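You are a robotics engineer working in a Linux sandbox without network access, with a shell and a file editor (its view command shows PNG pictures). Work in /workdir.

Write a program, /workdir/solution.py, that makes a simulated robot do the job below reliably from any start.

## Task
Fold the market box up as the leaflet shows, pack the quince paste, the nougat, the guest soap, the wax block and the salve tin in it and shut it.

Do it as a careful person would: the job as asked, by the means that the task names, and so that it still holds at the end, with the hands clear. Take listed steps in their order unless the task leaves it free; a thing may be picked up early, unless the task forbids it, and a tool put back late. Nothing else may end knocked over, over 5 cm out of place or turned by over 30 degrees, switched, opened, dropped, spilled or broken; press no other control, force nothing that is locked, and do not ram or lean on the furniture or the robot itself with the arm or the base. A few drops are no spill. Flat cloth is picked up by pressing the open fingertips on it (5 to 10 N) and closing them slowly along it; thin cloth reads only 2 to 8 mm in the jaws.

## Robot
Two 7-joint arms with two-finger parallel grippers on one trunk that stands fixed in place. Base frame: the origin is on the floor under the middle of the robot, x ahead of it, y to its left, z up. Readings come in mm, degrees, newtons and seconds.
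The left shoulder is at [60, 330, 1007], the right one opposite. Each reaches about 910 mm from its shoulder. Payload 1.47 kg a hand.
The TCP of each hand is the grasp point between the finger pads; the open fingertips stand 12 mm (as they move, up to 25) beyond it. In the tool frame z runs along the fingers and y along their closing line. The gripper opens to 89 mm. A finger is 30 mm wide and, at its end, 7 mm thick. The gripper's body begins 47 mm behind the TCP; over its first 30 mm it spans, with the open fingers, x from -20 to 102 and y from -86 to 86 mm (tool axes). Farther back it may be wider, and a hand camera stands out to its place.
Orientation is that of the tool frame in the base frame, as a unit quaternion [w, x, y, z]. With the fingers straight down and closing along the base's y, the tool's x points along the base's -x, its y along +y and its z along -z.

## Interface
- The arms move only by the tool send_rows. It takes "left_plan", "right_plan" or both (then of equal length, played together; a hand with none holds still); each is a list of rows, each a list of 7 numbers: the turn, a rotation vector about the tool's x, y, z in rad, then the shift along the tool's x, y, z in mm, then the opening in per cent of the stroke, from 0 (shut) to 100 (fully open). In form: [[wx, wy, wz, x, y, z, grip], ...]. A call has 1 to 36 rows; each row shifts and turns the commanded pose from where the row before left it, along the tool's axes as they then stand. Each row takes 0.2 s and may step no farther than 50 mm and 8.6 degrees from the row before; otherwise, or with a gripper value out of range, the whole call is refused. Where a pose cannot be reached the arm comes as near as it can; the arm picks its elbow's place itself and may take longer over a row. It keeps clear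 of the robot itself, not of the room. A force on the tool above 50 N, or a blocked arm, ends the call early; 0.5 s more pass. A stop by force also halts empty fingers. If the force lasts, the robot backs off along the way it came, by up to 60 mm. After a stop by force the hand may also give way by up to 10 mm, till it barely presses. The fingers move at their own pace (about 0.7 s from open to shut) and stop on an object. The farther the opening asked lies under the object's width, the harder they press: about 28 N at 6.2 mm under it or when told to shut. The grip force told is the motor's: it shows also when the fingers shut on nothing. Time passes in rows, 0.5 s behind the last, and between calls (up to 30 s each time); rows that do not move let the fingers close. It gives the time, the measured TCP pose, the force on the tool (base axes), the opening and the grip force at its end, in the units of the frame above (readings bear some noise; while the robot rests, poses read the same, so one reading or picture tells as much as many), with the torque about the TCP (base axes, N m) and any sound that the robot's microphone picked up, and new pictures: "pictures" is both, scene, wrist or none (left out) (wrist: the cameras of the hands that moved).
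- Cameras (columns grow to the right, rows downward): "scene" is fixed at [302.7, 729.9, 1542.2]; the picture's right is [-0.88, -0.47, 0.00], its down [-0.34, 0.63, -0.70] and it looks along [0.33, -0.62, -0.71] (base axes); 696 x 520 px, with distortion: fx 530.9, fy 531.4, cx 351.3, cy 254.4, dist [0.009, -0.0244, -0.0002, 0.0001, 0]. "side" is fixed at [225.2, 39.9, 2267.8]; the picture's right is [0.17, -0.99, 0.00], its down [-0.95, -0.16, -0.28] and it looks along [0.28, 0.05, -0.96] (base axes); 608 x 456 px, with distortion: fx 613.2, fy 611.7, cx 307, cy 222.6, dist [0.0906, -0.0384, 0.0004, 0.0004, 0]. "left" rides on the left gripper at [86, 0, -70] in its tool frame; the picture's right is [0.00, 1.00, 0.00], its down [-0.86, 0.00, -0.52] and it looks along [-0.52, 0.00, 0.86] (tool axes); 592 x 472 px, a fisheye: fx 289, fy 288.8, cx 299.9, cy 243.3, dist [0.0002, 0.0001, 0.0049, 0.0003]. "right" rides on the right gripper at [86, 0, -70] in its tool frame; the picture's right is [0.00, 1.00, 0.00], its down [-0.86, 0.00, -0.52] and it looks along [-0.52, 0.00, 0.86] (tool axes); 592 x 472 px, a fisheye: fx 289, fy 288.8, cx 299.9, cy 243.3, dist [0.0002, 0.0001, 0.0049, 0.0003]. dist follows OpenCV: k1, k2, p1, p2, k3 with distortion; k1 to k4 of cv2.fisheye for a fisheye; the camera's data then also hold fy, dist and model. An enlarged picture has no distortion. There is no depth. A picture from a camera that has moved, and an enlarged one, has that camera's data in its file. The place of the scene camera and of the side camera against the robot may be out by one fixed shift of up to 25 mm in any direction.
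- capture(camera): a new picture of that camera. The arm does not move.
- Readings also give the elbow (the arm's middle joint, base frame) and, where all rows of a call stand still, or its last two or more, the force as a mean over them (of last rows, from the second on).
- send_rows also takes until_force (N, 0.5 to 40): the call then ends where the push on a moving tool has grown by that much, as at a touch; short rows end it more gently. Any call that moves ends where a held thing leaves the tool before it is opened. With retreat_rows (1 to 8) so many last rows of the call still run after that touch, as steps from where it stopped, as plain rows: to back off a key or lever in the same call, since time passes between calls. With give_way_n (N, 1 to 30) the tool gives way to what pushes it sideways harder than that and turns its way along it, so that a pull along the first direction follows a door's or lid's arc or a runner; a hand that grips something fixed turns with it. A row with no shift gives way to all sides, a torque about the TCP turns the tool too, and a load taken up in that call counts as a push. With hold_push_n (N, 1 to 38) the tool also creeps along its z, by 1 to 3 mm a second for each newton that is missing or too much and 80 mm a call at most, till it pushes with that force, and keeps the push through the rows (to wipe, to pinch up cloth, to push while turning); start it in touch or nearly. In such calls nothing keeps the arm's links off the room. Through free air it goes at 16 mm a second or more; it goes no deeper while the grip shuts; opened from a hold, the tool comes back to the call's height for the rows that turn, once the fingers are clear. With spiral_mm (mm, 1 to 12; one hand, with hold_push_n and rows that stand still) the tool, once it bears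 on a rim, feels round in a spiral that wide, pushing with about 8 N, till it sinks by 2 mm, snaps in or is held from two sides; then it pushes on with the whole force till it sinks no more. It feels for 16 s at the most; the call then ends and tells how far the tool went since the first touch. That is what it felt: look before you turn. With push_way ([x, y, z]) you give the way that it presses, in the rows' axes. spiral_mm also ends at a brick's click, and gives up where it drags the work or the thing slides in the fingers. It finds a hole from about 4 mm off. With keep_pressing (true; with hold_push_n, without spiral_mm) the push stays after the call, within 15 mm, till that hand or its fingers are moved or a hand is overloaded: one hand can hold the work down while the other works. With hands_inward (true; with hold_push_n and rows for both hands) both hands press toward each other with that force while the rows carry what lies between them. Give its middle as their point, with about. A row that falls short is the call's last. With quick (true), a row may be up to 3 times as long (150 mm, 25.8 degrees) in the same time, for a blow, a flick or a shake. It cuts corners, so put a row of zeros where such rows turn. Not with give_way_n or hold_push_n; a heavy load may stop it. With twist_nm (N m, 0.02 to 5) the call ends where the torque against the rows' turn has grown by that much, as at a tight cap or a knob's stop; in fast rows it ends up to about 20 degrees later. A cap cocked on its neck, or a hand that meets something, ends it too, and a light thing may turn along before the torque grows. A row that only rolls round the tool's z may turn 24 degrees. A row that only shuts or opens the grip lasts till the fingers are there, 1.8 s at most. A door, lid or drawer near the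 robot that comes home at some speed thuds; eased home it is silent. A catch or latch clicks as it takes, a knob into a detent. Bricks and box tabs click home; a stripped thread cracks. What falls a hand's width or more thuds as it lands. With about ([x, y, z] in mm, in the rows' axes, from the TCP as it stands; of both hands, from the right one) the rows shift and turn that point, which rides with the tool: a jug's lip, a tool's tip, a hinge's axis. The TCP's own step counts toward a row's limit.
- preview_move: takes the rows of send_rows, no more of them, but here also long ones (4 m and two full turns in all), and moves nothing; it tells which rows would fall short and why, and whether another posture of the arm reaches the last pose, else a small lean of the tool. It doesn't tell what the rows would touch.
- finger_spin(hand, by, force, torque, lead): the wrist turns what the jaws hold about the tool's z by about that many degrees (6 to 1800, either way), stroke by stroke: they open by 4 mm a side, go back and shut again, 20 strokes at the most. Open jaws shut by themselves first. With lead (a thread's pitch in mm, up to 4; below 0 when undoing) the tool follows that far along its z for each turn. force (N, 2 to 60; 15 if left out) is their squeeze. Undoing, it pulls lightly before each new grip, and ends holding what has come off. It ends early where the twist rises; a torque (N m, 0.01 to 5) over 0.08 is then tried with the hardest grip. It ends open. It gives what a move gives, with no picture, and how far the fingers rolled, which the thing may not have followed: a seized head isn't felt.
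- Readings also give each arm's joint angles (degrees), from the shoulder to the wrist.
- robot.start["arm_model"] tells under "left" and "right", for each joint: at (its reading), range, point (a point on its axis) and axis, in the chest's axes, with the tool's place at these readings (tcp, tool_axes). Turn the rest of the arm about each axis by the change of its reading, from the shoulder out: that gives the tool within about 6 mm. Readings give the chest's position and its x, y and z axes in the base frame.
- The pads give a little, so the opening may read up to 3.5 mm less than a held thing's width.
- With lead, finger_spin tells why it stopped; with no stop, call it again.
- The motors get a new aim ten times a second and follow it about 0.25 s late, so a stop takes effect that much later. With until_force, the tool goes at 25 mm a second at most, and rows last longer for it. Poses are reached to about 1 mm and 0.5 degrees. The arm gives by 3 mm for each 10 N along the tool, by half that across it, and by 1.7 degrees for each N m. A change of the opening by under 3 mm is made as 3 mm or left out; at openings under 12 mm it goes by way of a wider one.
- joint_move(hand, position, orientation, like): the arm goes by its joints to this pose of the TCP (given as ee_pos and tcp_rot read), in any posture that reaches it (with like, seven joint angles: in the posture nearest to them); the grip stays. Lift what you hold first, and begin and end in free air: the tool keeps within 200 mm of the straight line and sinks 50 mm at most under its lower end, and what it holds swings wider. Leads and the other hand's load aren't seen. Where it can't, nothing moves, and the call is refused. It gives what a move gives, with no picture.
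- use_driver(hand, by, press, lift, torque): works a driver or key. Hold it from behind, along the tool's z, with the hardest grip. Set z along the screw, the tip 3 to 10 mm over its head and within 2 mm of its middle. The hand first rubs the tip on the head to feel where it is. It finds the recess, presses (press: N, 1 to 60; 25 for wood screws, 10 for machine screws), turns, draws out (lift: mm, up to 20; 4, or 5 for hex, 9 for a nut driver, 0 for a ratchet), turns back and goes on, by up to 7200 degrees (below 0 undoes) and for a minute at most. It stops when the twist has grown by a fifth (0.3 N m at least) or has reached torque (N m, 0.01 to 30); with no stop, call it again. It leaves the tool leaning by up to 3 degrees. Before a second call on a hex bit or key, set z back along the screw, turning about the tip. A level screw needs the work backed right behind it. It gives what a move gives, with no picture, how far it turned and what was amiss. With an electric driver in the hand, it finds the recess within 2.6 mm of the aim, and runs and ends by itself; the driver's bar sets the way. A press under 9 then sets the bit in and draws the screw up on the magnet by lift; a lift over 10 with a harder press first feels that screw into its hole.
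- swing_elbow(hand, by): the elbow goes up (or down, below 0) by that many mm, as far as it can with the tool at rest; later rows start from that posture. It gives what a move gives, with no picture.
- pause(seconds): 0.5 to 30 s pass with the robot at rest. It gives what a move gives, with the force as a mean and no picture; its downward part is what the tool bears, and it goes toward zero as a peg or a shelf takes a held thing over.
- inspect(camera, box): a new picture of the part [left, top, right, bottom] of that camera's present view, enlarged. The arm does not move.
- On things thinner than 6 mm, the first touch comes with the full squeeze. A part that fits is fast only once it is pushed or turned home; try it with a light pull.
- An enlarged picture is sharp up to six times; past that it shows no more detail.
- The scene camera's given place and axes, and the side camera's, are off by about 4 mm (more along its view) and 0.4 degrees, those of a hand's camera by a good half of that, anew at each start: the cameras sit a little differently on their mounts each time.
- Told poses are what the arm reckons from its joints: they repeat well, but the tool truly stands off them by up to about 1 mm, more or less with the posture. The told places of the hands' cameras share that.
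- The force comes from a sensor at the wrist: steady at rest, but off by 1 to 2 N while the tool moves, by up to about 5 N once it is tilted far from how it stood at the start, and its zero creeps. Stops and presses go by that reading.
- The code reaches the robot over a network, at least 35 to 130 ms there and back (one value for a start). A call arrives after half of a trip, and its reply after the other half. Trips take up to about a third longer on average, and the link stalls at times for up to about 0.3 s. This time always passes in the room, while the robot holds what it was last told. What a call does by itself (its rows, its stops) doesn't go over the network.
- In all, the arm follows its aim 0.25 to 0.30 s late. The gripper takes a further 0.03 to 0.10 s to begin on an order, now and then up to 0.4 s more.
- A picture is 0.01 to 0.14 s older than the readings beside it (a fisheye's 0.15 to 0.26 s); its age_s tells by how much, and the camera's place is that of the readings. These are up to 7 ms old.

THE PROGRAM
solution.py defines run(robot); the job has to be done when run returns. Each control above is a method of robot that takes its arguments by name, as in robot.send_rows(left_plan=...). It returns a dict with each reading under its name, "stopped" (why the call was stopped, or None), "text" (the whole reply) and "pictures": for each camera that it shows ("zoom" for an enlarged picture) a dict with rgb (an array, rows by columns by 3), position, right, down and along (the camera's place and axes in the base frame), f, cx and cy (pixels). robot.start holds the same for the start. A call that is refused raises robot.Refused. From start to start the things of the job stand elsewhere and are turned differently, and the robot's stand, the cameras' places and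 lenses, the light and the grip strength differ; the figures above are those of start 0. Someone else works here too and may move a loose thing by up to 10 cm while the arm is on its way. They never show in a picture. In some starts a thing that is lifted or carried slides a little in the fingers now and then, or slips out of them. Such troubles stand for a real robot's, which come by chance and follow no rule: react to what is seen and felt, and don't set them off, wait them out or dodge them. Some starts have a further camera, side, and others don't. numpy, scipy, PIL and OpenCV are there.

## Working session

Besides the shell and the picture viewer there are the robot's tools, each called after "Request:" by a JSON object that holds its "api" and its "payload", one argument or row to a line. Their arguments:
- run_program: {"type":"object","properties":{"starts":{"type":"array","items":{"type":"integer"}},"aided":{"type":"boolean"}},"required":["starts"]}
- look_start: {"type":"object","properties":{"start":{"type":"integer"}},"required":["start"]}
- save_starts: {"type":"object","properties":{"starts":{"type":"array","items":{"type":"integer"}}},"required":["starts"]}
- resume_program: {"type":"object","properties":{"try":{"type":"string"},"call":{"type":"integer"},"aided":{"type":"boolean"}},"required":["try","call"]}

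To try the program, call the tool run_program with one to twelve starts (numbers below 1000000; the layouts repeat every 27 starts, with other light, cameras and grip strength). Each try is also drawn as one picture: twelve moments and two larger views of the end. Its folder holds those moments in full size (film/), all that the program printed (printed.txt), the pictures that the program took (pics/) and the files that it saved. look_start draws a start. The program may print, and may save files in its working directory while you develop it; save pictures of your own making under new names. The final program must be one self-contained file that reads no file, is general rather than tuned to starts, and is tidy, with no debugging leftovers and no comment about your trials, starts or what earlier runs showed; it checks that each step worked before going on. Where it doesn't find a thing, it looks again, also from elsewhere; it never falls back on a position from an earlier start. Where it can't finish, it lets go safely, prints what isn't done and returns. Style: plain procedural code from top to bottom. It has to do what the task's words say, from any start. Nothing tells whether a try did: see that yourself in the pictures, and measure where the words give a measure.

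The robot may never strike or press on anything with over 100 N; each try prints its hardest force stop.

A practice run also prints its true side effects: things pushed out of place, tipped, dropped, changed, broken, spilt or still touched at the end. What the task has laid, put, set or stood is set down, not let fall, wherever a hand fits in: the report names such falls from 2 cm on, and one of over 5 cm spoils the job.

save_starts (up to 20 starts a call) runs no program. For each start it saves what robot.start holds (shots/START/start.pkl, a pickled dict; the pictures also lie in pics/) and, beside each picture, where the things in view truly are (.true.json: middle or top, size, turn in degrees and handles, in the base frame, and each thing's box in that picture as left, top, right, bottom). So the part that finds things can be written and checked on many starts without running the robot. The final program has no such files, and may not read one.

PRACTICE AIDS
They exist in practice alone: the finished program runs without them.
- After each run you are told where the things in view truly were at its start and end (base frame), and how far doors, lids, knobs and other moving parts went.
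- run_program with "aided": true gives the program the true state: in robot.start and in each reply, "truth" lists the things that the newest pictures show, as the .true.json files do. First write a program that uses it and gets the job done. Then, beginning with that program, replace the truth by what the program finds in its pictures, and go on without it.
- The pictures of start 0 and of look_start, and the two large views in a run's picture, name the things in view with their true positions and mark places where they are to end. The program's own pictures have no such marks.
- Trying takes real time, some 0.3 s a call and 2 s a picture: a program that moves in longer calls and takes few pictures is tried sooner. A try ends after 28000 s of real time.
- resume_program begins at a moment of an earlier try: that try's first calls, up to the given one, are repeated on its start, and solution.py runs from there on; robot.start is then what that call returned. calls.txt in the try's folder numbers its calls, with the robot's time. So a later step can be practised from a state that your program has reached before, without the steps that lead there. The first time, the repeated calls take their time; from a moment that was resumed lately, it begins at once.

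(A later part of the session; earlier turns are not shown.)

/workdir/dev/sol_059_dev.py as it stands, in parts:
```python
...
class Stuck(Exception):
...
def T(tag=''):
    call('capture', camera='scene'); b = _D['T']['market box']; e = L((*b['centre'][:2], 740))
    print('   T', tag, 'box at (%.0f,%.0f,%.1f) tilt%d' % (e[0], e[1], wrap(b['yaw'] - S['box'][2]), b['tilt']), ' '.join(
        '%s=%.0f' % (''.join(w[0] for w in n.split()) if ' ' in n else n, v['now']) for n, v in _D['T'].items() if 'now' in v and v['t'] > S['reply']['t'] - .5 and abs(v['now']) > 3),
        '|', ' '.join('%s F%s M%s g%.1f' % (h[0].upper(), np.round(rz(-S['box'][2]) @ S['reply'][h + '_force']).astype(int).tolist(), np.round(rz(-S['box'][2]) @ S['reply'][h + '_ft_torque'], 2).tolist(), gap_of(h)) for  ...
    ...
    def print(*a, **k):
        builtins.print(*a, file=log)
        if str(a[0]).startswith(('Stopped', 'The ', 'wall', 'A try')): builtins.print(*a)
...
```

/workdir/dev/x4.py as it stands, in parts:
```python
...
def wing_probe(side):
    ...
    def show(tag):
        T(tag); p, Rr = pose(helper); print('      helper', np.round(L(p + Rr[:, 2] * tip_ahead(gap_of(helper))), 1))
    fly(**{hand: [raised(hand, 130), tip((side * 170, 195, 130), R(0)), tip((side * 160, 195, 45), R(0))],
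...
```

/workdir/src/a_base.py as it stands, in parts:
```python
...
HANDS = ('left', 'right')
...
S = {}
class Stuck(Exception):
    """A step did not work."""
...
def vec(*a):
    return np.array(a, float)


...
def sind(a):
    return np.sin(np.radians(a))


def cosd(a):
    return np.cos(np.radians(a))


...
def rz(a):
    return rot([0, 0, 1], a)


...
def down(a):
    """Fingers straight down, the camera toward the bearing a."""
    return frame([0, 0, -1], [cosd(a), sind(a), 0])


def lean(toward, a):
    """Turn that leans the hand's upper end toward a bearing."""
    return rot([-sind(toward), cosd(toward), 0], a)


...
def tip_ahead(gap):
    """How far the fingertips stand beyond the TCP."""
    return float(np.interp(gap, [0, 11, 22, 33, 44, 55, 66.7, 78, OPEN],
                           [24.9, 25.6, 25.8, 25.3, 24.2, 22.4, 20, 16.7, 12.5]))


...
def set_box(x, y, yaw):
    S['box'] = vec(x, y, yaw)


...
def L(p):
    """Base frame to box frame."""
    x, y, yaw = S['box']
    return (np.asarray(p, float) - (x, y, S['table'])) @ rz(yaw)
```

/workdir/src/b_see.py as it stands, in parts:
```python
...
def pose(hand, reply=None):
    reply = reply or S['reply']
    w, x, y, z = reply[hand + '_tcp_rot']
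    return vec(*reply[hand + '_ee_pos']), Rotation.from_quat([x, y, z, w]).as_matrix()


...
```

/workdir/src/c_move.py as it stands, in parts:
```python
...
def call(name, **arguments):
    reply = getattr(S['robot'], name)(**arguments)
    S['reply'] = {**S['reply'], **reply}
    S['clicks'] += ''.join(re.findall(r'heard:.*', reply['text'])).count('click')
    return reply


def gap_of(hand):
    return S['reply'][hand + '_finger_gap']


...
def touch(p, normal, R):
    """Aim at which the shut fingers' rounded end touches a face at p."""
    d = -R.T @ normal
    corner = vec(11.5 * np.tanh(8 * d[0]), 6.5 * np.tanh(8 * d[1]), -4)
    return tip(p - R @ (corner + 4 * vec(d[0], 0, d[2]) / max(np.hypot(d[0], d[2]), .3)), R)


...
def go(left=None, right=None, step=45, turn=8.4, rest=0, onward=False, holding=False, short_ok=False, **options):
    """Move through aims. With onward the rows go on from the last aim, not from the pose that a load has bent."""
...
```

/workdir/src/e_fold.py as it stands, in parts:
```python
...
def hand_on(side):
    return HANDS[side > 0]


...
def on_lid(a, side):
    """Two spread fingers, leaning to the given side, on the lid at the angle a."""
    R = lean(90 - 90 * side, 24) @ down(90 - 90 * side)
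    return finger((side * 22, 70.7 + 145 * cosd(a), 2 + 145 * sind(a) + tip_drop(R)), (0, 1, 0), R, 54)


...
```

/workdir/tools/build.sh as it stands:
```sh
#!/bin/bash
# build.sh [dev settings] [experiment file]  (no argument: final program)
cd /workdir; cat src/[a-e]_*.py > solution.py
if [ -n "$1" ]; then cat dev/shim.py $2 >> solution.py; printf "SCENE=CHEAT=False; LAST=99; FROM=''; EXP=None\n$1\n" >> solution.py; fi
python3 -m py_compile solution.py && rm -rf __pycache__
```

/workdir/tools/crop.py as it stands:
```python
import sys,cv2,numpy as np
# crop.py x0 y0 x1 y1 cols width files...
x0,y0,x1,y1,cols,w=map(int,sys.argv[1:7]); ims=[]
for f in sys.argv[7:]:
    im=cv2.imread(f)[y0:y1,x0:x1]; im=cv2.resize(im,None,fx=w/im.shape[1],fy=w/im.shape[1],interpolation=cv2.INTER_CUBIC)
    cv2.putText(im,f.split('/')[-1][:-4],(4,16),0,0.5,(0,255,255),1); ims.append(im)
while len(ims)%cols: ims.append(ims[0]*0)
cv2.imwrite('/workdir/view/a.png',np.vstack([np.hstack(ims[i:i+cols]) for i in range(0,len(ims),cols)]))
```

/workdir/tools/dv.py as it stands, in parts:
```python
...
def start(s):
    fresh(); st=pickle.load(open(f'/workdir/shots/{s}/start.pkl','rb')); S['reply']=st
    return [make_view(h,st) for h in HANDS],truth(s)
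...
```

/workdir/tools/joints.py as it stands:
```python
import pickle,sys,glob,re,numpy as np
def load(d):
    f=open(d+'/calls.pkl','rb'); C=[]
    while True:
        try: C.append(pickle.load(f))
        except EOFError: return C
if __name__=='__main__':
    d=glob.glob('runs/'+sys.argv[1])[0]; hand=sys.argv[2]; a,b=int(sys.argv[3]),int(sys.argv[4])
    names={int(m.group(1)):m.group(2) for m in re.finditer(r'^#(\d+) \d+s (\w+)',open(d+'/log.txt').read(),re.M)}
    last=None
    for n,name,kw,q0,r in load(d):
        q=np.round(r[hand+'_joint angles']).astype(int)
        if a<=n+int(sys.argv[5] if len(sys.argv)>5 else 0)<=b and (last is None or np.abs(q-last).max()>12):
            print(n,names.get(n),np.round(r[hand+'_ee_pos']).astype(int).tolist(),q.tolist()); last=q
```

```bash
cd /workdir; cat runs/066_start143/log.txt | cut -c1-230; python3 tools/joints.py 066_start143 right 0 999;  python3 tools/joints.py 066_start143 left 0 999; grep -h -A8 "wing_in L\[-1[01][0-9],19[0-9],1[0-9]\]" runs/059_start*/log.txt | grep "press_down" | cut -c1-80 | awk 'NR%2==0'
```

```text
==== STEP 7 exp after call 216  wall 0
   T start box at (0,0,0.0) tilt0 flap=45 lbe=90 back=30 rw=92 ls=90 rbe=86 rs=89 | L F[0,0,0] M[0.01,-0.0,-0.01] g0.0 R F[0,0,-1] M[-0.03,0.01,0.0] g0.0
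#219 344s wing_probe L[-160,195,46] F[0,0,0] g0.0 R[23,123,126] F[0,0,0] g53.9 
#220 346s wing_probe L[-109,195,11] F[0,0,0] g0.0 
#221 348s wing_probe R[21,188,17] F[1,-2,11] g55.2 
   T flat box at (12,8,3.0) tilt31 lw=14 flap=45 lbe=89 back=29 rw=92 ls=90 rbe=86 rs=89 | L F[-2,0,0] M[-0.0,-0.02,-0.04] g0.0 R F[1,-2,11] M[-0.42,-0.04,0.03] g55.2
      helper [ 20.6 187.8  17. ]
#223 350s press_down R[20,188,11] F[1,-4,15] g55.5 
#224 350s press_down R[20,188,10] F[3,-5,21] g56.4 
   T pressed box at (6,8,3.0) tilt29 lw=47 flap=45 lbe=89 back=29 rw=92 ls=90 rbe=86 rs=89 | L F[-2,0,-5] M[0.02,0.19,0.01] g0.0 R F[3,-5,21] M[-0.58,-0.1,0.03] g56.4
      helper [ 19.8 188.4  10. ]
#226 355s wing_probe L[-45,194,10] F[0,-1,2] g0.0 
   T arc box at (2,10,2.0) tilt29 lw=169 flap=45 lbe=89 back=29 rw=92 ls=90 rbe=86 rs=89 | L F[0,-1,2] M[-0.0,-0.01,-0.01] g0.0 R F[3,-5,21] M[-0.52,-0.09,0.0] g56.7
      helper [ 20.1 190.    7.8]
Traceback (most recent call last):
  File "solution.py", line 1963, in f
    try: step()
         ~~~~^^
  File "solution.py", line 2016, in exp
    raise Stuck('end')
<run_path>.Stuck: end
Stopped: end. Not done: experiment, setting the box back on the table, packing the goods, shutting the box.
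wall 55 sim 355
219 wing_probe [603, 14, 887] [18, 31, 10, 93, 22, 48, 102]
221 wing_probe [667, 18, 777] [18, 53, 9, 75, 21, 46, 98]
219 wing_probe [671, 223, 805] [-36, 52, 45, 92, 8, 48, -99]
226 wing_probe [672, 98, 774] [10, 47, 10, 84, 9, 46, 11]
#197 324s press_down R[19,188,8] F[3,-5,20] g55.6 
#169 277s press_down R[20,188,9] F[2,-7,20] g56.0 
#186 301s press_down R[20,188,10] F[4,-8,21] g55.9 
#192 300s press_down R[20,188,10] F[3,-7,21] g56.0 
#196 314s press_down R[19,187,10] F[2,-6,21] g56.4 
#195 300s press_down R[20,187,10] F[2,-5,20] g56.2 
#189 295s press_down R[20,187,10] F[2,-5,20] g56.4 
#170 284s press_down R[20,188,10] F[3,-7,22] g56.8 
#235 380s press_down R[20,188,10] F[3,-3,20] g56.0 
#222 350s press_down R[20,188,9] F[3,-7,20] g56.8 
#232 351s press_down R[21,188,8] F[3,-6,19] g56.5 
#215 335s press_down R[21,187,14] F[2,-2,8] g53.8 
```

```bash
cd /workdir && cat > /tmp/q.py <<'E'
import sys; sys.path.insert(0,'tools')
from joints import load
import numpy as np
for n,name,kw,q0,r in load('runs/052_start13'):
    if 192<=n<=196 or 205<=n<=208:
        print(n,name,[k for k in kw], np.round(r['left_joint angles']).tolist(), np.round(r['right_joint angles']).tolist(), r['right_ee_pos'], r['right_force'], r['left_force'], r['right_ft_torque'])
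        if n in (194,195): print(r['text'])
E
python3 /tmp/q.py; tools/build.sh "SCENE=True; FROM='054_start30'; EXP=(7, exp); DX=DY=0; SPLIT=True" dev/x4.py
```

```text
192 send_rows ['right_plan'] [-38.0, 62.0, 50.0, 90.0, -4.0, 47.0, -95.0] [22.0, 54.0, 9.0, 74.0, 20.0, 42.0, 105.0] [657.3, 56.7, 777.5] [-2.2, -1.1, 11.8] [0.3, 2.3, 0.4] [-0.09, 0.47, 0.08]
193 send_rows ['hold_push_n', 'keep_pressing', 'push_way', 'right_plan'] [-38.0, 62.0, 50.0, 90.0, -4.0, 47.0, -95.0] [22.0, 54.0, 10.0, 74.0, 20.0, 42.0, 105.0] [658.0, 57.5, 771.2] [-3.9, -1.6, 14.9] [0.3, 2.7, 0.4] [-0.12, 0.45, 0.03]
194 send_rows ['hold_push_n', 'keep_pressing', 'push_way', 'right_plan'] [-38.0, 61.0, 50.0, 90.0, -4.0, 47.0, -94.0] [22.0, 55.0, 10.0, 74.0, 20.0, 42.0, 105.0] [658.3, 57.5, 770.7] [-4.9, -2.4, 20.4] [0.7, 3.4, -4.8] [-0.15, 0.6, 0.04]
t: 315.0
left_ee_pos: [670.3, 211.3, 770.0]
left_tcp_rot: [-0.244, -0.654, 0.676, -0.236]
left_force: [0.7, 3.4, -4.8]
left_ft_torque: [0.07, 0.03, 0.01]
left_finger_gap: 0.0
left_gripper_force: 15.0
left_joint angles: [-37.9, 61.4, 50.1, 89.6, -4.2, 47.3, -94.5]
left_elbow: [300.0, 466.2, 1117.9]
right_ee_pos: [658.3, 57.5, 770.7]
right_tcp_rot: [0.153, -0.678, 0.704, 0.146]
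right_force: [-4.9, -2.4, 20.4]
right_still pressing with: 22
right_ft_torque: [-0.15, 0.6, 0.04]
right_finger_gap: 56.4
right_gripper_force: 5.7
right_joint angles: [21.7, 54.6, 9.5, 73.5, 20.4, 42.0, 104.6]
right_elbow: [307.2, -221.8, 1134.0]
right joints allow a turn about the tool's z of: [80.0, -320.0]
chest position: [-0.6, -0.0, 1007.0]
chest axes: [[1.0, 0.0, 0.0004], [0.0, 1.0, 0.0], [-0.0004, 0.0, 1.0]]
195 send_rows ['left_plan'] [-32.0, 55.0, 44.0, 90.0, 2.0, 48.0, -68.0] [22.0, 55.0, 9.0, 73.0, 20.0, 42.0, 105.0] [660.2, 56.9, 769.8] [-1.1, 0.2, 2.0] [0.4, 0.9, -0.1] [-0.08, -0.06, -0.03]
t: 316.8
left_ee_pos: [670.4, 204.6, 782.8]
left_tcp_rot: [0.274, 0.804, -0.504, 0.157]
left_force: [0.4, 0.9, -0.1]
left_ft_torque: [0.05, 0.06, -0.05]
left_finger_gap: 0.0
left_gripper_force: 15.5
left_joint angles: [-32.5, 55.2, 44.1, 90.1, 2.5, 47.6, -68.3]
left_elbow: [301.1, 439.8, 1143.2]
right_ee_pos: [660.2, 56.9, 769.8]
right_tcp_rot: [0.153, -0.675, 0.707, 0.145]
right_force: [-1.1, 0.2, 2.0]
right_ft_torque: [-0.08, -0.06, -0.03]
right_finger_gap: 48.3
right_gripper_force: 4.4
right_joint angles: [21.8, 54.8, 9.3, 73.3, 20.5, 41.9, 104.9]
right_elbow: [307.0, -221.7, 1133.0]
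left joints allow a turn about the tool's z of: [130.0, -270.0]
chest position: [-0.3, -0.1, 1007.0]
chest axes: [[1.0, 0.0, 0.0001], [0.0, 1.0, 0.0001], [-0.0001, -0.0001, 1.0]]
stops so far: 1, the hardest at 50 N
stopped in row 7 (right hand): the force on the tool passed its limit at 50 N (the readings are from after the stop); the commanded pose is now the measured one
196 send_rows ['right_plan'] [-33.0, 55.0, 44.0, 90.0, 3.0, 47.0, -68.0] [22.0, 48.0, 8.0, 74.0, 20.0, 47.0, 107.0] [659.4, 56.6, 832.8] [0.6, -0.3, -0.6] [0.0, 0.9, 0.3] [0.08, 0.08, 0.04]
205 send_rows ['right_plan'] [-32.0, 64.0, 48.0, 82.0, -4.0, 53.0, -97.0] [22.0, 50.0, 7.0, 82.0, 24.0, 38.0, 105.0] [650.9, 34.5, 769.5] [-0.5, -0.4, 3.3] [0.0, 1.2, -0.7] [-0.08, 0.1, 0.05]
206 send_rows ['hold_push_n', 'keep_pressing', 'push_way', 'right_plan'] [-32.0, 63.0, 48.0, 82.0, -4.0, 53.0, -97.0] [22.0, 51.0, 7.0, 81.0, 24.0, 38.0, 105.0] [652.3, 34.9, 767.8] [-5.6, -4.2, 18.7] [0.3, 1.3, 0.4] [-0.17, 0.55, 0.11]
207 send_rows ['hold_push_n', 'keep_pressing', 'push_way', 'right_plan'] [-32.0, 63.0, 48.0, 82.0, -4.0, 53.0, -97.0] [22.0, 51.0, 8.0, 81.0, 24.0, 38.0, 104.0] [652.3, 34.9, 767.9] [-5.0, -3.6, 20.6] [0.1, 1.5, 0.5] [-0.13, 0.58, 0.1]
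208 send_rows ['left_plan'] [2.0, 47.0, 17.0, 84.0, 2.0, 48.0, 7.0] [22.0, 51.0, 8.0, 81.0, 24.0, 38.0, 104.0] [652.3, 34.9, 767.8] [-5.1, -3.4, 21.4] [0.3, 0.3, 2.7] [-0.13, 0.61, 0.13]
```

Request:
{"api": "resume_program", "payload": {
  "try": "065_start143",
  "call": 205,
  "aided": true
}}

```text
start 143: the program ran to its end; ended at 361 s after 32 calls; force stops 0; side effects: market box lid is still touched; market box left dust is still touched; picture: runs/067_start143/film.png
truly, at the start (base frame, mm): market box middle [675.0, 152.0, 741.0], turned 41.0 degrees; quince paste middle [539.0, -154.0, 750.0], turned -1.0 degrees; market box inside top [674.0, 153.0, 742.0], turned 41.0 degrees; nougat middle [671.0, -293.0, 750.0], turned -161.0 degrees; guest soap middle [830.0, -161.0, 750.0], turned 70.0 degrees; wax block middle [555.0, 451.0, 750.0], turned -24.0 degrees; salve tin middle [670.0, 522.0, 750.0], turned 84.0 degrees; market box left lid wing middle [472.0, 228.0, 741.0], turned to 0.0 degrees (shut 90.0, open 0.0); market box lid middle [551.0, 293.0, 741.0], turned to -0.0 degrees (shut 90.0, open 0.0); market box lid flap middle [493.0, 358.0, 741.0], turned to 0.0 degrees (shut 90.0, open 0.0); market box left back ear middle [528.0, 150.0, 741.0], turned to 0.0 degrees (shut 90.0, open 0.0); market box back wall middle [611.0, 224.0, 741.0], turned to -0.0 degrees (shut 90.0, open 0.0); market box right lid wing middle [625.0, 362.0, 741.0], turned to 0.0 degrees (shut 90.0, open 0.0); market box right back ear middle [695.0, 297.0, 741.0], turned to 0.0 degrees (shut 90.0, open 0.0); market box left side middle [591.0, 78.0, 741.0], turned to -0.0 degrees (shut 90.0, open 0.0); market box right side middle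 [758.0, 226.0, 741.0], turned to -0.0 degrees (shut 90.0, open 0.0)
truly, at the end (base frame, mm): market box middle [487.0, 39.0, 776.0], turned -86.0 degrees; quince paste middle [536.0, -200.0, 750.0], turned 20.0 degrees; market box inside top [489.0, 39.0, 776.0], turned -86.0 degrees; nougat middle [671.0, -293.0, 750.0], turned -161.0 degrees; guest soap middle [830.0, -161.0, 750.0], turned 70.0 degrees; wax block middle [555.0, 451.0, 750.0], turned -24.0 degrees; salve tin middle [670.0, 522.0, 750.0], turned 84.0 degrees; market box left lid wing middle [664.0, 116.0, 744.0], turned to 171.4 degrees (shut 90.0, open 0.0); market box lid middle [665.0, 52.0, 741.0], turned to 0.1 degrees (shut 90.0, open 0.0); market box right lid wing middle [674.0, -29.0, 760.0], turned to 92.2 degrees (shut 90.0, open 0.0); market box lid flap middle [746.0, 58.0, 756.0], turned to 45.1 degrees (shut 90.0, open 0.0); market box back wall middle [574.0, 46.0, 741.0], turned to 28.9 degrees (shut 90.0, open 0.0); market box right back ear middle [564.0, -14.0, 764.0], turned to 86.5 degrees (shut 90.0, open 0.0); market box left back ear middle [554.0, 103.0, 764.0], turned to 89.2 degrees (shut 90.0, open 0.0); market box right side middle [505.0, -46.0, 798.0], turned to 88.9 degrees (shut 90.0, open 0.0); market box left side middle [493.0, 126.0, 798.0], turned to 90.0 degrees (shut 90.0, open 0.0)
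truly, parts that move: market box left lid wing turns from 90 (shut) to 0 (open) degrees: 0 at the start, 0 to 171.4 on the way, 171.4 at the end; market box lid turns from 90 (shut) to 0 (open) degrees: -0 at the start, -0.4 to 0.2 on the way, 0.1 at the end; market box lid flap turns from 90 (shut) to 0 (open) degrees: 0 at the start, 0 to 45.2 on the way, 45.1 at the end; market box left back ear turns from 90 (shut) to 0 (open) degrees: 0 at the start, 0 to 89.5 on the way, 89.2 at the end; market box back wall turns from 90 (shut) to 0 (open) degrees: -0 at the start, -0 to 30.3 on the way, 28.9 at the end; market box right lid wing turns from 90 (shut) to 0 (open) degrees: 0 at the start, 0 to 92.3 on the way, 92.2 at the end; market box right back ear turns from 90 (shut) to 0 (open) degrees: 0 at the start, 0 to 86.5 on the way, 86.5 at the end; market box left side turns from 90 (shut) to 0 (open) degrees: -0 at the start, -0 to 90.1 on the way, 90 at the end
Stopped: end. Not done: experiment, setting the box back on the table, packing the goods, shutting the box.
wall 103 sim 361
```

```bash
cd /workdir && grep -v "^#" runs/067_start143/log.txt | sed 's/flap=45 lbe=[0-9]* //; s/rw=92 ls=90 rbe=86 rs=89//' | cut -c1-200 | head -32
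```

```text
==== STEP 7 exp after call 216  wall 0
   T start box at (0,0,0.0) tilt0 back=30  | L F[0,0,0] M[0.01,-0.0,-0.01] g0.0 R F[0,0,-1] M[-0.03,0.01,0.0] g0.0
   T flat box at (13,7,3.0) tilt31 lw=15 back=29  | L F[-1,0,0] M[0.03,0.04,-0.02] g0.0 R F[1,-2,11] M[-0.42,-0.04,0.05] g55.2
      helper [ 20.2 187.4  16.8]
   T pressed box at (7,7,3.0) tilt29 lw=48 back=29  | L F[-3,0,-5] M[0.02,0.21,0.01] g0.0 R F[3,-5,20] M[-0.56,-0.07,0.01] g56.4
      helper [ 19.5 188.    9.9]
   T a=50 box at (5,7,3.0) tilt29 lw=55 back=29  | L F[-2,0,-4] M[0.0,0.13,-0.03] g0.0 R F[3,-5,19] M[-0.56,-0.09,-0.01] g56.4
      helper [ 19.4 188.6   7.9]
   T a=62 box at (5,8,3.0) tilt29 lw=68 back=29  | L F[-3,-2,-2] M[0.03,0.04,-0.07] g0.0 R F[3,-4,20] M[-0.52,-0.1,-0.06] g56.4
      helper [ 19.5 188.6   7.7]
   T a=74 box at (5,8,3.0) tilt29 lw=81 back=29  | L F[-2,0,-1] M[0.01,0.06,-0.03] g0.0 R F[3,-5,22] M[-0.56,-0.11,-0.04] g56.7
      helper [ 19.4 188.7   7.6]
   T a=86 box at (5,8,3.0) tilt29 lw=91 back=29  | L F[-3,1,-1] M[0.05,0.06,0.03] g0.0 R F[3,-5,22] M[-0.54,-0.1,-0.03] g56.7
      helper [ 19.4 188.6   7.6]
   T a=98 box at (5,8,3.0) tilt29 lw=104 back=29  | L F[-2,0,0] M[-0.02,0.08,0.01] g0.0 R F[3,-5,22] M[-0.57,-0.11,0.0] g56.7
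      helper [ 19.4 188.7   7.6]
   T a=110 box at (5,8,3.0) tilt29 lw=115 back=29  | L F[-2,-1,1] M[0.01,0.03,-0.01] g0.0 R F[3,-5,22] M[-0.54,-0.1,-0.03] g56.7
      helper [ 19.4 188.7   7.6]
   T a=122 box at (5,8,3.0) tilt29 lw=127 back=29  | L F[-1,-1,2] M[0.01,0.04,-0.01] g0.0 R F[3,-5,22] M[-0.53,-0.11,-0.02] g56.7
      helper [ 19.4 188.7   7.6]
   T a=134 box at (5,8,3.0) tilt29 lw=137 back=29  | L F[-2,0,1] M[0.05,0.03,0.03] g0.0 R F[3,-5,22] M[-0.51,-0.09,0.0] g56.7
      helper [ 19.4 188.7   7.6]
   T a=146 box at (5,8,3.0) tilt29 lw=149 back=29  | L F[-1,0,2] M[0.03,-0.01,0.01] g0.0 R F[3,-5,22] M[-0.53,-0.09,0.0] g56.7
      helper [ 19.4 188.7   7.6]
   T a=158 box at (5,8,3.0) tilt29 lw=160 back=29  | L F[-2,0,2] M[0.02,0.04,0.02] g0.0 R F[3,-5,22] M[-0.53,-0.11,0.0] g56.7
      helper [ 19.4 188.7   7.6]
   T a=170 box at (5,8,3.0) tilt29 lw=171 back=29  | L F[0,-1,2] M[0.01,-0.0,-0.01] g0.0 R F[3,-5,22] M[-0.49,-0.1,0.0] g56.7
      helper [ 19.3 188.7   7.6]
Traceback (most recent call last):
  File "solution.py", line 1963, in f
    try: step()
         ~~~~^^
```

```bash
cd /workdir && python3 - <<'E'
import re
s=open('dev/x4.py').read()
s=s.replace("        T(tag); p, Rr","        if SPLIT or tag == 'arc': T(tag)\n        p, Rr")
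open('dev/x4.py','w').write(s)
E
tools/build.sh "SCENE=True; FROM='054_start30'; EXP=(7, exp); DX=0; DY=-3; SPLIT=False" dev/x4.py
python3 tools/crop.py 0 0 592 472 2 592 runs/065_start143/pics/239_left.png runs/065_start143/pics/240_right.png runs/065_start143/pics/251_left.png runs/065_start143/pics/252_right.png
```

```text
(no output)
```

Request:
{"api": "resume_program", "payload": {
  "try": "065_start143",
  "call": 205,
  "aided": true
}}

```text
start 143: the program ran to its end; ended at 353 s after 10 calls; force stops 0; side effects: market box lid is still touched; market box left dust is still touched; picture: runs/068_start143/film.png
truly, at the start (base frame, mm): market box middle [675.0, 152.0, 741.0], turned 41.0 degrees; quince paste middle [539.0, -154.0, 750.0], turned -1.0 degrees; market box inside top [674.0, 153.0, 742.0], turned 41.0 degrees; nougat middle [671.0, -293.0, 750.0], turned -161.0 degrees; guest soap middle [830.0, -161.0, 750.0], turned 70.0 degrees; wax block middle [555.0, 451.0, 750.0], turned -24.0 degrees; salve tin middle [670.0, 522.0, 750.0], turned 84.0 degrees; market box left lid wing middle [472.0, 228.0, 741.0], turned to 0.0 degrees (shut 90.0, open 0.0); market box lid middle [551.0, 293.0, 741.0], turned to -0.0 degrees (shut 90.0, open 0.0); market box lid flap middle [493.0, 358.0, 741.0], turned to 0.0 degrees (shut 90.0, open 0.0); market box left back ear middle [528.0, 150.0, 741.0], turned to 0.0 degrees (shut 90.0, open 0.0); market box back wall middle [611.0, 224.0, 741.0], turned to -0.0 degrees (shut 90.0, open 0.0); market box right lid wing middle [625.0, 362.0, 741.0], turned to 0.0 degrees (shut 90.0, open 0.0); market box right back ear middle [695.0, 297.0, 741.0], turned to 0.0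 degrees (shut 90.0, open 0.0); market box left side middle [591.0, 78.0, 741.0], turned to -0.0 degrees (shut 90.0, open 0.0); market box right side middle [758.0, 226.0, 741.0], turned to -0.0 degrees (shut 90.0, open 0.0)
truly, at the end (base frame, mm): market box middle [490.0, 42.0, 775.0], turned -88.0 degrees; quince paste middle [536.0, -200.0, 750.0], turned 20.0 degrees; market box inside top [491.0, 42.0, 775.0], turned -88.0 degrees; nougat middle [671.0, -293.0, 750.0], turned -161.0 degrees; guest soap middle [830.0, -161.0, 750.0], turned 70.0 degrees; wax block middle [555.0, 451.0, 750.0], turned -24.0 degrees; salve tin middle [670.0, 522.0, 750.0], turned 84.0 degrees; market box left lid wing middle [669.0, 112.0, 745.0], turned to 168.0 degrees (shut 90.0, open 0.0); market box lid middle [668.0, 49.0, 741.0], turned to 0.1 degrees (shut 90.0, open 0.0); market box right lid wing middle [675.0, -32.0, 760.0], turned to 92.2 degrees (shut 90.0, open 0.0); market box lid flap middle [749.0, 52.0, 756.0], turned to 45.1 degrees (shut 90.0, open 0.0); market box back wall middle [577.0, 45.0, 741.0], turned to 28.4 degrees (shut 90.0, open 0.0); market box right back ear middle [565.0, -14.0, 764.0], turned to 86.5 degrees (shut 90.0, open 0.0); market box left back ear middle [559.0, 103.0, 765.0], turned to 89.2 degrees (shut 90.0, open 0.0); market box right side middle [505.0, -44.0, 797.0], turned to 88.9 degrees (shut 90.0, open 0.0); market box left side middle [498.0, 128.0, 797.0], turned to 90.0 degrees (shut 90.0, open 0.0)
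truly, parts that move: market box left lid wing turns from 90 (shut) to 0 (open) degrees: 0 at the start, 0 to 168 on the way, 168 at the end; market box lid turns from 90 (shut) to 0 (open) degrees: -0 at the start, -0.4 to 0.2 on the way, 0.1 at the end; market box lid flap turns from 90 (shut) to 0 (open) degrees: 0 at the start, 0 to 45.2 on the way, 45.1 at the end; market box left back ear turns from 90 (shut) to 0 (open) degrees: 0 at the start, 0 to 89.5 on the way, 89.2 at the end; market box back wall turns from 90 (shut) to 0 (open) degrees: -0 at the start, -0 to 30.3 on the way, 28.4 at the end; market box right lid wing turns from 90 (shut) to 0 (open) degrees: 0 at the start, 0 to 92.3 on the way, 92.2 at the end; market box right back ear turns from 90 (shut) to 0 (open) degrees: 0 at the start, 0 to 86.5 on the way, 86.5 at the end; market box left side turns from 90 (shut) to 0 (open) degrees: -0 at the start, -0 to 90.1 on the way, 90 at the end
Stopped: end. Not done: experiment, setting the box back on the table, packing the goods, shutting the box.
wall 45 sim 353
```

View /workdir/view/a.png

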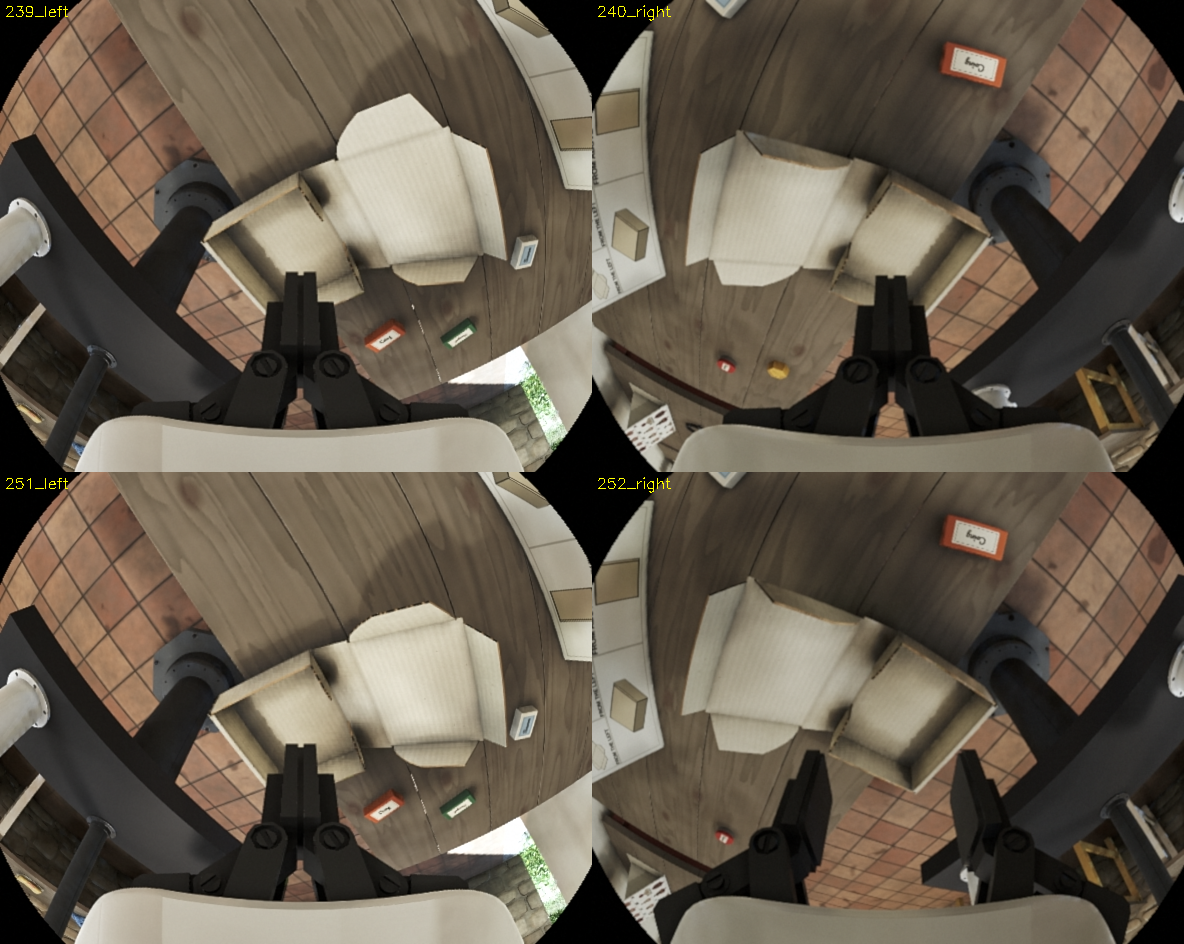

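```bash
cd /workdir && cat > dev/x5.py <<'E'
def exp():
    S['aim'] = {}; S['gap'] = {'left': 0, 'right': 54}
    S['mount'] = {h: np.zeros(6) for h in HANDS}; S['table'] = 739.8
    set_box(479, 43.8, -89)
    side = -1
    hand, helper, out = hand_on(side), hand_on(-side), 90 - 90 * side
    def R(a):
        return lean(out, np.interp(a, [60, 150], [40, 14])) @ down(np.interp(a, [50, 120], [180 - out, 90]))
    def arc(a):
        along, normal = vec(side * cosd(a), 0, sind(a)), vec(side * sind(a), 0, -cosd(a))
        return touch(vec(side * 82, 195, 1) + 33 * along + normal, normal, R(a))
    def show(tag):
        r = S['reply']
        print(tag, r['t'], *['%s %s F%s M%s g%.1f gf%.1f' % (h[0], np.round(L(pose(h)[0] + pose(h)[1][:, 2] * tip_ahead(gap_of(h))), 1).tolist(), np.round(rz(89) @ r[h + '_force'], 1).tolist(), np.round(rz(89) @ r[h + '_ft_torque'], 2).tolist(), gap_of(h), r[h + '_gripper_force']) for h in HANDS])
    show('start')
    try:
        if MODE == 'same':
            go(**{hand: [arc(a) for a in range(50, 171, 12)]}, step=30)
        elif MODE == 'wait':
            for _ in range(8): call('pause', seconds=.5); show('wait')
        elif MODE == 'split':
            for a in range(50, 171, 12): go(**{hand: arc(a)}, step=30, onward=True); show('a=%d' % a)
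    finally:
        show('end'); T('end'); call('capture', camera='right'); call('capture', camera='left')
    raise Stuck('end')
def withdraw(): pass
E
tools/build.sh "SCENE=True; FROM='054_start30'; EXP=(7, exp); MODE='same'" dev/x5.py
```

```text
(no output)
```

Request:
{"api": "resume_program", "payload": {
  "try": "065_start143",
  "call": 210,
  "aided": true
}}

```text
start 143: the program ran to its end; ended at 354 s after 5 calls; force stops 0; side effects: market box lid is still touched; market box left dust is still touched; picture: runs/069_start143/film.png
truly, at the start (base frame, mm): market box middle [675.0, 152.0, 741.0], turned 41.0 degrees; quince paste middle [539.0, -154.0, 750.0], turned -1.0 degrees; market box inside top [674.0, 153.0, 742.0], turned 41.0 degrees; nougat middle [671.0, -293.0, 750.0], turned -161.0 degrees; guest soap middle [830.0, -161.0, 750.0], turned 70.0 degrees; wax block middle [555.0, 451.0, 750.0], turned -24.0 degrees; salve tin middle [670.0, 522.0, 750.0], turned 84.0 degrees; market box left lid wing middle [472.0, 228.0, 741.0], turned to 0.0 degrees (shut 90.0, open 0.0); market box lid middle [551.0, 293.0, 741.0], turned to -0.0 degrees (shut 90.0, open 0.0); market box lid flap middle [493.0, 358.0, 741.0], turned to 0.0 degrees (shut 90.0, open 0.0); market box left back ear middle [528.0, 150.0, 741.0], turned to 0.0 degrees (shut 90.0, open 0.0); market box back wall middle [611.0, 224.0, 741.0], turned to -0.0 degrees (shut 90.0, open 0.0); market box right lid wing middle [625.0, 362.0, 741.0], turned to 0.0 degrees (shut 90.0, open 0.0); market box right back ear middle [695.0, 297.0, 741.0], turned to 0.0 degrees (shut 90.0, open 0.0); market box left side middle [591.0, 78.0, 741.0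], turned to -0.0 degrees (shut 90.0, open 0.0); market box right side middle [758.0, 226.0, 741.0], turned to -0.0 degrees (shut 90.0, open 0.0)
truly, at the end (base frame, mm): market box middle [489.0, 43.0, 775.0], turned -87.0 degrees; quince paste middle [536.0, -200.0, 750.0], turned 20.0 degrees; market box inside top [491.0, 43.0, 775.0], turned -87.0 degrees; nougat middle [671.0, -293.0, 750.0], turned -161.0 degrees; guest soap middle [830.0, -161.0, 750.0], turned 70.0 degrees; wax block middle [555.0, 451.0, 750.0], turned -24.0 degrees; salve tin middle [670.0, 522.0, 750.0], turned 84.0 degrees; market box left lid wing middle [668.0, 115.0, 745.0], turned to 168.7 degrees (shut 90.0, open 0.0); market box lid middle [668.0, 51.0, 741.0], turned to 0.1 degrees (shut 90.0, open 0.0); market box right lid wing middle [675.0, -30.0, 760.0], turned to 92.2 degrees (shut 90.0, open 0.0); market box lid flap middle [749.0, 55.0, 756.0], turned to 45.1 degrees (shut 90.0, open 0.0); market box back wall middle [577.0, 47.0, 741.0], turned to 28.3 degrees (shut 90.0, open 0.0); market box right back ear middle [565.0, -13.0, 764.0], turned to 86.5 degrees (shut 90.0, open 0.0); market box left back ear middle [558.0, 105.0, 765.0], turned to 89.2 degrees (shut 90.0, open 0.0); market box right side middle [506.0, -43.0, 797.0], turned to 88.9 degrees (shut 90.0, open 0.0); market box left side middle [497.0, 129.0, 797.0], turned to 90.0 degrees (shut 90.0, open 0.0)
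truly, parts that move: market box left lid wing turns from 90 (shut) to 0 (open) degrees: 0 at the start, 0 to 168.7 on the way, 168.7 at the end; market box lid turns from 90 (shut) to 0 (open) degrees: -0 at the start, -0.4 to 0.2 on the way, 0.1 at the end; market box lid flap turns from 90 (shut) to 0 (open) degrees: 0 at the start, 0 to 45.2 on the way, 45.1 at the end; market box left back ear turns from 90 (shut) to 0 (open) degrees: 0 at the start, 0 to 89.5 on the way, 89.2 at the end; market box back wall turns from 90 (shut) to 0 (open) degrees: -0 at the start, -0 to 30.3 on the way, 28.3 at the end; market box right lid wing turns from 90 (shut) to 0 (open) degrees: 0 at the start, 0 to 92.3 on the way, 92.2 at the end; market box right back ear turns from 90 (shut) to 0 (open) degrees: 0 at the start, 0 to 86.5 on the way, 86.5 at the end; market box left side turns from 90 (shut) to 0 (open) degrees: -0 at the start, -0 to 90.1 on the way, 90 at the end
Stopped: end. Not done: experiment, setting the box back on the table, packing the goods, shutting the box.
wall 22 sim 354
```

```bash
cd /workdir; cat runs/069_start143/log.txt | cut -c1-260 | head -12
```

```text
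==== STEP 7 exp after call 216  wall 0
start 350.1 l [-109.5, 194.6, 11.2] F[-2.5, 0.7, -5.1] M[-0.02, 0.17, -0.02] g0.0 gf21.6 r [19.7, 187.1, 10.5] F[1.3, -4.5, 19.7] M[-0.57, -0.08, -0.02] g56.4 gf5.5
#217 354s exp L[-45,194,11] F[0,-1,2] g0.0 
end 354.1 l [-45.0, 194.0, 11.0] F[0.2, -0.9, 1.9] M[-0.02, 0.04, -0.02] g0.0 gf21.1 r [20.2, 189.0, 7.7] F[2.7, -4.7, 21.4] M[-0.48, -0.09, -0.02] g56.7 gf6.6
   T end box at (1,10,2.0) tilt28 lw=169 flap=45 lbe=89 back=28 rw=92 ls=90 rbe=86 rs=89 | L F[0,-1,2] M[-0.02,0.04,-0.02] g0.0 R F[3,-5,21] M[-0.48,-0.09,-0.02] g56.7
Traceback (most recent call last):
  File "solution.py", line 1963, in f
    try: step()
         ~~~~^^
  File "solution.py", line 2008, in exp
    raise Stuck('end')
<run_path>.Stuck: end
```

```bash
cd /workdir && sed -i "s/    show('start')/    show('start'); print(S['robot'].start['text'])/" dev/x5.py && tools/build.sh "SCENE=True; FROM='054_start30'; EXP=(7, exp); MODE='none'" dev/x5.py
```

```text
(no output)
```

Request:
{"api": "resume_program", "payload": {
  "try": "065_start143",
  "call": 211,
  "aided": true
}}

```text
start 143: the program ran to its end; ended at 352 s after 4 calls; force stops 1, the hardest at 50 N; side effects: market box lid is still touched; market box left dust is still touched; picture: runs/070_start143/film.png
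truly, at the start (base frame, mm): market box middle [675.0, 152.0, 741.0], turned 41.0 degrees; quince paste middle [539.0, -154.0, 750.0], turned -1.0 degrees; market box inside top [674.0, 153.0, 742.0], turned 41.0 degrees; nougat middle [671.0, -293.0, 750.0], turned -161.0 degrees; guest soap middle [830.0, -161.0, 750.0], turned 70.0 degrees; wax block middle [555.0, 451.0, 750.0], turned -24.0 degrees; salve tin middle [670.0, 522.0, 750.0], turned 84.0 degrees; market box left lid wing middle [472.0, 228.0, 741.0], turned to 0.0 degrees (shut 90.0, open 0.0); market box lid middle [551.0, 293.0, 741.0], turned to -0.0 degrees (shut 90.0, open 0.0); market box lid flap middle [493.0, 358.0, 741.0], turned to 0.0 degrees (shut 90.0, open 0.0); market box left back ear middle [528.0, 150.0, 741.0], turned to 0.0 degrees (shut 90.0, open 0.0); market box back wall middle [611.0, 224.0, 741.0], turned to -0.0 degrees (shut 90.0, open 0.0); market box right lid wing middle [625.0, 362.0, 741.0], turned to 0.0 degrees (shut 90.0, open 0.0); market box right back ear middle [695.0, 297.0, 741.0], turned to 0.0 degrees (shut 90.0, open 0.0); market box left side middle [591.0, 78.0, 741.0], turned to -0.0 degrees (shut 90.0, open 0.0); market box right side middle [758.0, 226.0, 741.0], turned to -0.0 degrees (shut 90.0, open 0.0)
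truly, at the end (base frame, mm): market box middle [488.0, 40.0, 775.0], turned -89.0 degrees; quince paste middle [536.0, -200.0, 750.0], turned 20.0 degrees; market box inside top [490.0, 40.0, 775.0], turned -89.0 degrees; nougat middle [671.0, -293.0, 750.0], turned -161.0 degrees; guest soap middle [830.0, -161.0, 750.0], turned 70.0 degrees; wax block middle [555.0, 451.0, 750.0], turned -24.0 degrees; salve tin middle [670.0, 522.0, 750.0], turned 84.0 degrees; market box lid middle [667.0, 44.0, 741.0], turned to 0.0 degrees (shut 90.0, open 0.0); market box left lid wing middle [668.0, 135.0, 759.0], turned to 63.5 degrees (shut 90.0, open 0.0); market box right lid wing middle [673.0, -37.0, 760.0], turned to 92.2 degrees (shut 90.0, open 0.0); market box lid flap middle [748.0, 46.0, 756.0], turned to 45.1 degrees (shut 90.0, open 0.0); market box back wall middle [576.0, 42.0, 741.0], turned to 28.3 degrees (shut 90.0, open 0.0); market box right back ear middle [563.0, -17.0, 764.0], turned to 86.5 degrees (shut 90.0, open 0.0); market box left back ear middle [559.0, 100.0, 765.0], turned to 89.2 degrees (shut 90.0, open 0.0); market box left side middle [498.0, 126.0, 798.0], turned to 90.1 degrees (shut 90.0, open 0.0); market box right side middle [503.0, -47.0, 797.0], turned to 88.9 degrees (shut 90.0, open 0.0)
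truly, parts that move: market box left lid wing turns from 90 (shut) to 0 (open) degrees: 0 at the start, 0 to 69.9 on the way, 63.5 at the end; market box lid turns from 90 (shut) to 0 (open) degrees: -0 at the start, -0 to 0.2 on the way, 0 at the end; market box lid flap turns from 90 (shut) to 0 (open) degrees: 0 at the start, 0 to 45.1 on the way, 45.1 at the end; market box left back ear turns from 90 (shut) to 0 (open) degrees: 0 at the start, 0 to 89.3 on the way, 89.2 at the end; market box back wall turns from 90 (shut) to 0 (open) degrees: -0 at the start, -0 to 28.7 on the way, 28.3 at the end; market box right lid wing turns from 90 (shut) to 0 (open) degrees: 0 at the start, 0 to 92.2 on the way, 92.2 at the end; market box right back ear turns from 90 (shut) to 0 (open) degrees: 0 at the start, 0 to 86.5 on the way, 86.5 at the end; market box left side turns from 90 (shut) to 0 (open) degrees: -0 at the start, -0 to 90.1 on the way, 90.1 at the end
Stopped: end. Not done: experiment, setting the box back on the table, packing the goods, shutting the box.
wall 8 sim 352
```

```bash
cd /workdir; cat runs/070_start143/log.txt | cut -c1-260 | head -32; ls runs/070_start143/pics
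```

```text
==== STEP 7 exp after call 216  wall 0
start 351.8 l [-104.7, 195.1, 21.9] F[-1.0, -0.1, -0.6] M[0.09, 0.14, 0.03] g0.0 gf21.6 r [21.1, 189.5, 8.9] F[1.5, -0.8, 3.0] M[-0.11, 0.02, 0.02] g54.2 gf0.9
t: 351.8
left_ee_pos: [671.8, 167.0, 781.5]
left_tcp_rot: [0.266, 0.801, -0.506, 0.18]
left_force: [-0.1, 1.0, -0.6]
left_ft_torque: [0.14, -0.09, 0.03]
left_finger_gap: 0.0
left_gripper_force: 21.6
left_joint angles: [-24.7, 51.2, 37.6, 92.7, 13.7, 41.7, -74.0]
left_elbow: [305.0, 406.9, 1158.0]
right_ee_pos: [669.0, 16.8, 769.3]
right_tcp_rot: [-0.147, 0.698, -0.685, -0.148]
right_force: [-0.8, -1.5, 3.0]
right_ft_torque: [0.02, 0.11, 0.02]
right_finger_gap: 54.2
right_gripper_force: 0.9
right_joint angles: [18.1, 53.9, 9.3, 74.3, 21.1, 44.8, 97.7]
right_elbow: [311.1, -239.0, 1137.9]
left joints allow a turn about the tool's z of: [140.0, -270.0]
chest position: [-0.4, -0.2, 1006.9]
chest axes: [[1.0, -0.0001, 0.0002], [0.0001, 1.0, 0.0001], [-0.0002, -0.0001, 1.0]]
stops so far: 1, the hardest at 50 N
stopped in row 6 (right hand): the force on the tool passed its limit at 50 N (the readings are from after the stop); the commanded pose is now the measured one
end 351.8 l [-104.7, 195.1, 21.9] F[-1.0, -0.1, -0.6] M[0.09, 0.14, 0.03] g0.0 gf21.6 r [21.1, 189.5, 8.9] F[1.5, -0.8, 3.0] M[-0.11, 0.02, 0.02] g54.2 gf0.9
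   T end box at (4,10,0.0) tilt28 lw=70 flap=45 lbe=89 back=28 rw=92 ls=90 rbe=86 rs=89 | L F[-1,0,-1] M[0.09,0.14,0.03] g0.0 R F[1,-1,3] M[-0.11,0.02,0.02] g54.2
Traceback (most recent call last):
  File "solution.py", line 1963, in f
    try: step()
         ~~~~^^
  File "solution.py", line 2008, in exp
    raise Stuck('end')
251_scene.json
251_scene.png
252_right.json
252_right.png
253_left.json
253_left.png
254_scene.json
254_scene.png
```

```bash
cd /workdir && python3 - <<'E'
s=open('dev/x5.py').read()
s=s.replace("; print(S['robot'].start['text'])","")
s=s.replace("        elif MODE == 'wait':","""        elif MODE == 'depth':
            for dz in (0, 3, 6, 9, 12, 15):
                p, Rr, g = on_lid(0, 1)
                go(right=(p - (0, 0, dz), Rr, g), onward=True); show('propped dz=%d' % dz)
            go(right=(p - (0, 0, 6), Rr, g), onward=True)
            go(**{hand: [arc(a) for a in range(50, 111, 12)]}, step=30); show('arc')
            for dz in (0, 3, 6, 9):
                go(right=(p - (0, 0, dz), Rr, g), onward=True); show('flat dz=%d' % dz)
        elif MODE == 'wait':""")
open('dev/x5.py','w').write(s)
E
tools/build.sh "SCENE=True; FROM='054_start30'; EXP=(7, exp); MODE='depth'" dev/x5.py
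```

```text
(no output)
```

Request:
{"api": "resume_program", "payload": {
  "try": "065_start143",
  "call": 210,
  "aided": true
}}

```text
start 143: the program ran to its end; ended at 362 s after 16 calls; force stops 0; side effects: market box lid is still touched; market box left dust is still touched; picture: runs/071_start143/film.png
truly, at the start (base frame, mm): market box middle [675.0, 152.0, 741.0], turned 41.0 degrees; quince paste middle [539.0, -154.0, 750.0], turned -1.0 degrees; market box inside top [674.0, 153.0, 742.0], turned 41.0 degrees; nougat middle [671.0, -293.0, 750.0], turned -161.0 degrees; guest soap middle [830.0, -161.0, 750.0], turned 70.0 degrees; wax block middle [555.0, 451.0, 750.0], turned -24.0 degrees; salve tin middle [670.0, 522.0, 750.0], turned 84.0 degrees; market box left lid wing middle [472.0, 228.0, 741.0], turned to 0.0 degrees (shut 90.0, open 0.0); market box lid middle [551.0, 293.0, 741.0], turned to -0.0 degrees (shut 90.0, open 0.0); market box lid flap middle [493.0, 358.0, 741.0], turned to 0.0 degrees (shut 90.0, open 0.0); market box left back ear middle [528.0, 150.0, 741.0], turned to 0.0 degrees (shut 90.0, open 0.0); market box back wall middle [611.0, 224.0, 741.0], turned to -0.0 degrees (shut 90.0, open 0.0); market box right lid wing middle [625.0, 362.0, 741.0], turned to 0.0 degrees (shut 90.0, open 0.0); market box right back ear middle [695.0, 297.0, 741.0], turned to 0.0 degrees (shut 90.0, open 0.0); market box left side middle [591.0, 78.0, 741.0], turned to -0.0 degrees (shut 90.0, open 0.0); market box right side middle [758.0, 226.0, 741.0], turned to -0.0 degrees (shut 90.0, open 0.0)
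truly, at the end (base frame, mm): market box middle [487.0, 40.0, 775.0], turned -86.0 degrees; quince paste middle [536.0, -200.0, 750.0], turned 20.0 degrees; market box inside top [489.0, 40.0, 776.0], turned -86.0 degrees; nougat middle [671.0, -293.0, 750.0], turned -161.0 degrees; guest soap middle [830.0, -161.0, 750.0], turned 70.0 degrees; wax block middle [555.0, 451.0, 750.0], turned -24.0 degrees; salve tin middle [670.0, 522.0, 750.0], turned 84.0 degrees; market box left lid wing middle [664.0, 126.0, 758.0], turned to 118.2 degrees (shut 90.0, open 0.0); market box lid middle [665.0, 53.0, 741.0], turned to 0.2 degrees (shut 90.0, open 0.0); market box right lid wing middle [674.0, -28.0, 760.0], turned to 92.2 degrees (shut 90.0, open 0.0); market box lid flap middle [746.0, 58.0, 756.0], turned to 45.1 degrees (shut 90.0, open 0.0); market box back wall middle [574.0, 46.0, 741.0], turned to 28.6 degrees (shut 90.0, open 0.0); market box right back ear middle [564.0, -14.0, 764.0], turned to 86.5 degrees (shut 90.0, open 0.0); market box left back ear middle [555.0, 104.0, 765.0], turned to 89.3 degrees (shut 90.0, open 0.0); market box left side middle [493.0, 127.0, 798.0], turned to 90.0 degrees (shut 90.0, open 0.0); market box right side middle [505.0, -46.0, 797.0], turned to 88.9 degrees (shut 90.0, open 0.0)
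truly, parts that move: market box left lid wing turns from 90 (shut) to 0 (open) degrees: 0 at the start, 0 to 118.3 on the way, 118.2 at the end; market box lid turns from 90 (shut) to 0 (open) degrees: -0 at the start, -0 to 0.2 on the way, 0.2 at the end; market box lid flap turns from 90 (shut) to 0 (open) degrees: 0 at the start, 0 to 45.1 on the way, 45.1 at the end; market box left back ear turns from 90 (shut) to 0 (open) degrees: 0 at the start, 0 to 89.3 on the way, 89.3 at the end; market box back wall turns from 90 (shut) to 0 (open) degrees: -0 at the start, -0 to 28.7 on the way, 28.6 at the end; market box right lid wing turns from 90 (shut) to 0 (open) degrees: 0 at the start, 0 to 92.2 on the way, 92.2 at the end; market box right back ear turns from 90 (shut) to 0 (open) degrees: 0 at the start, 0 to 86.5 on the way, 86.5 at the end; market box left side turns from 90 (shut) to 0 (open) degrees: -0 at the start, -0 to 90.1 on the way, 90 at the end
Stopped: end. Not done: experiment, setting the box back on the table, packing the goods, shutting the box.
wall 54 sim 362
```

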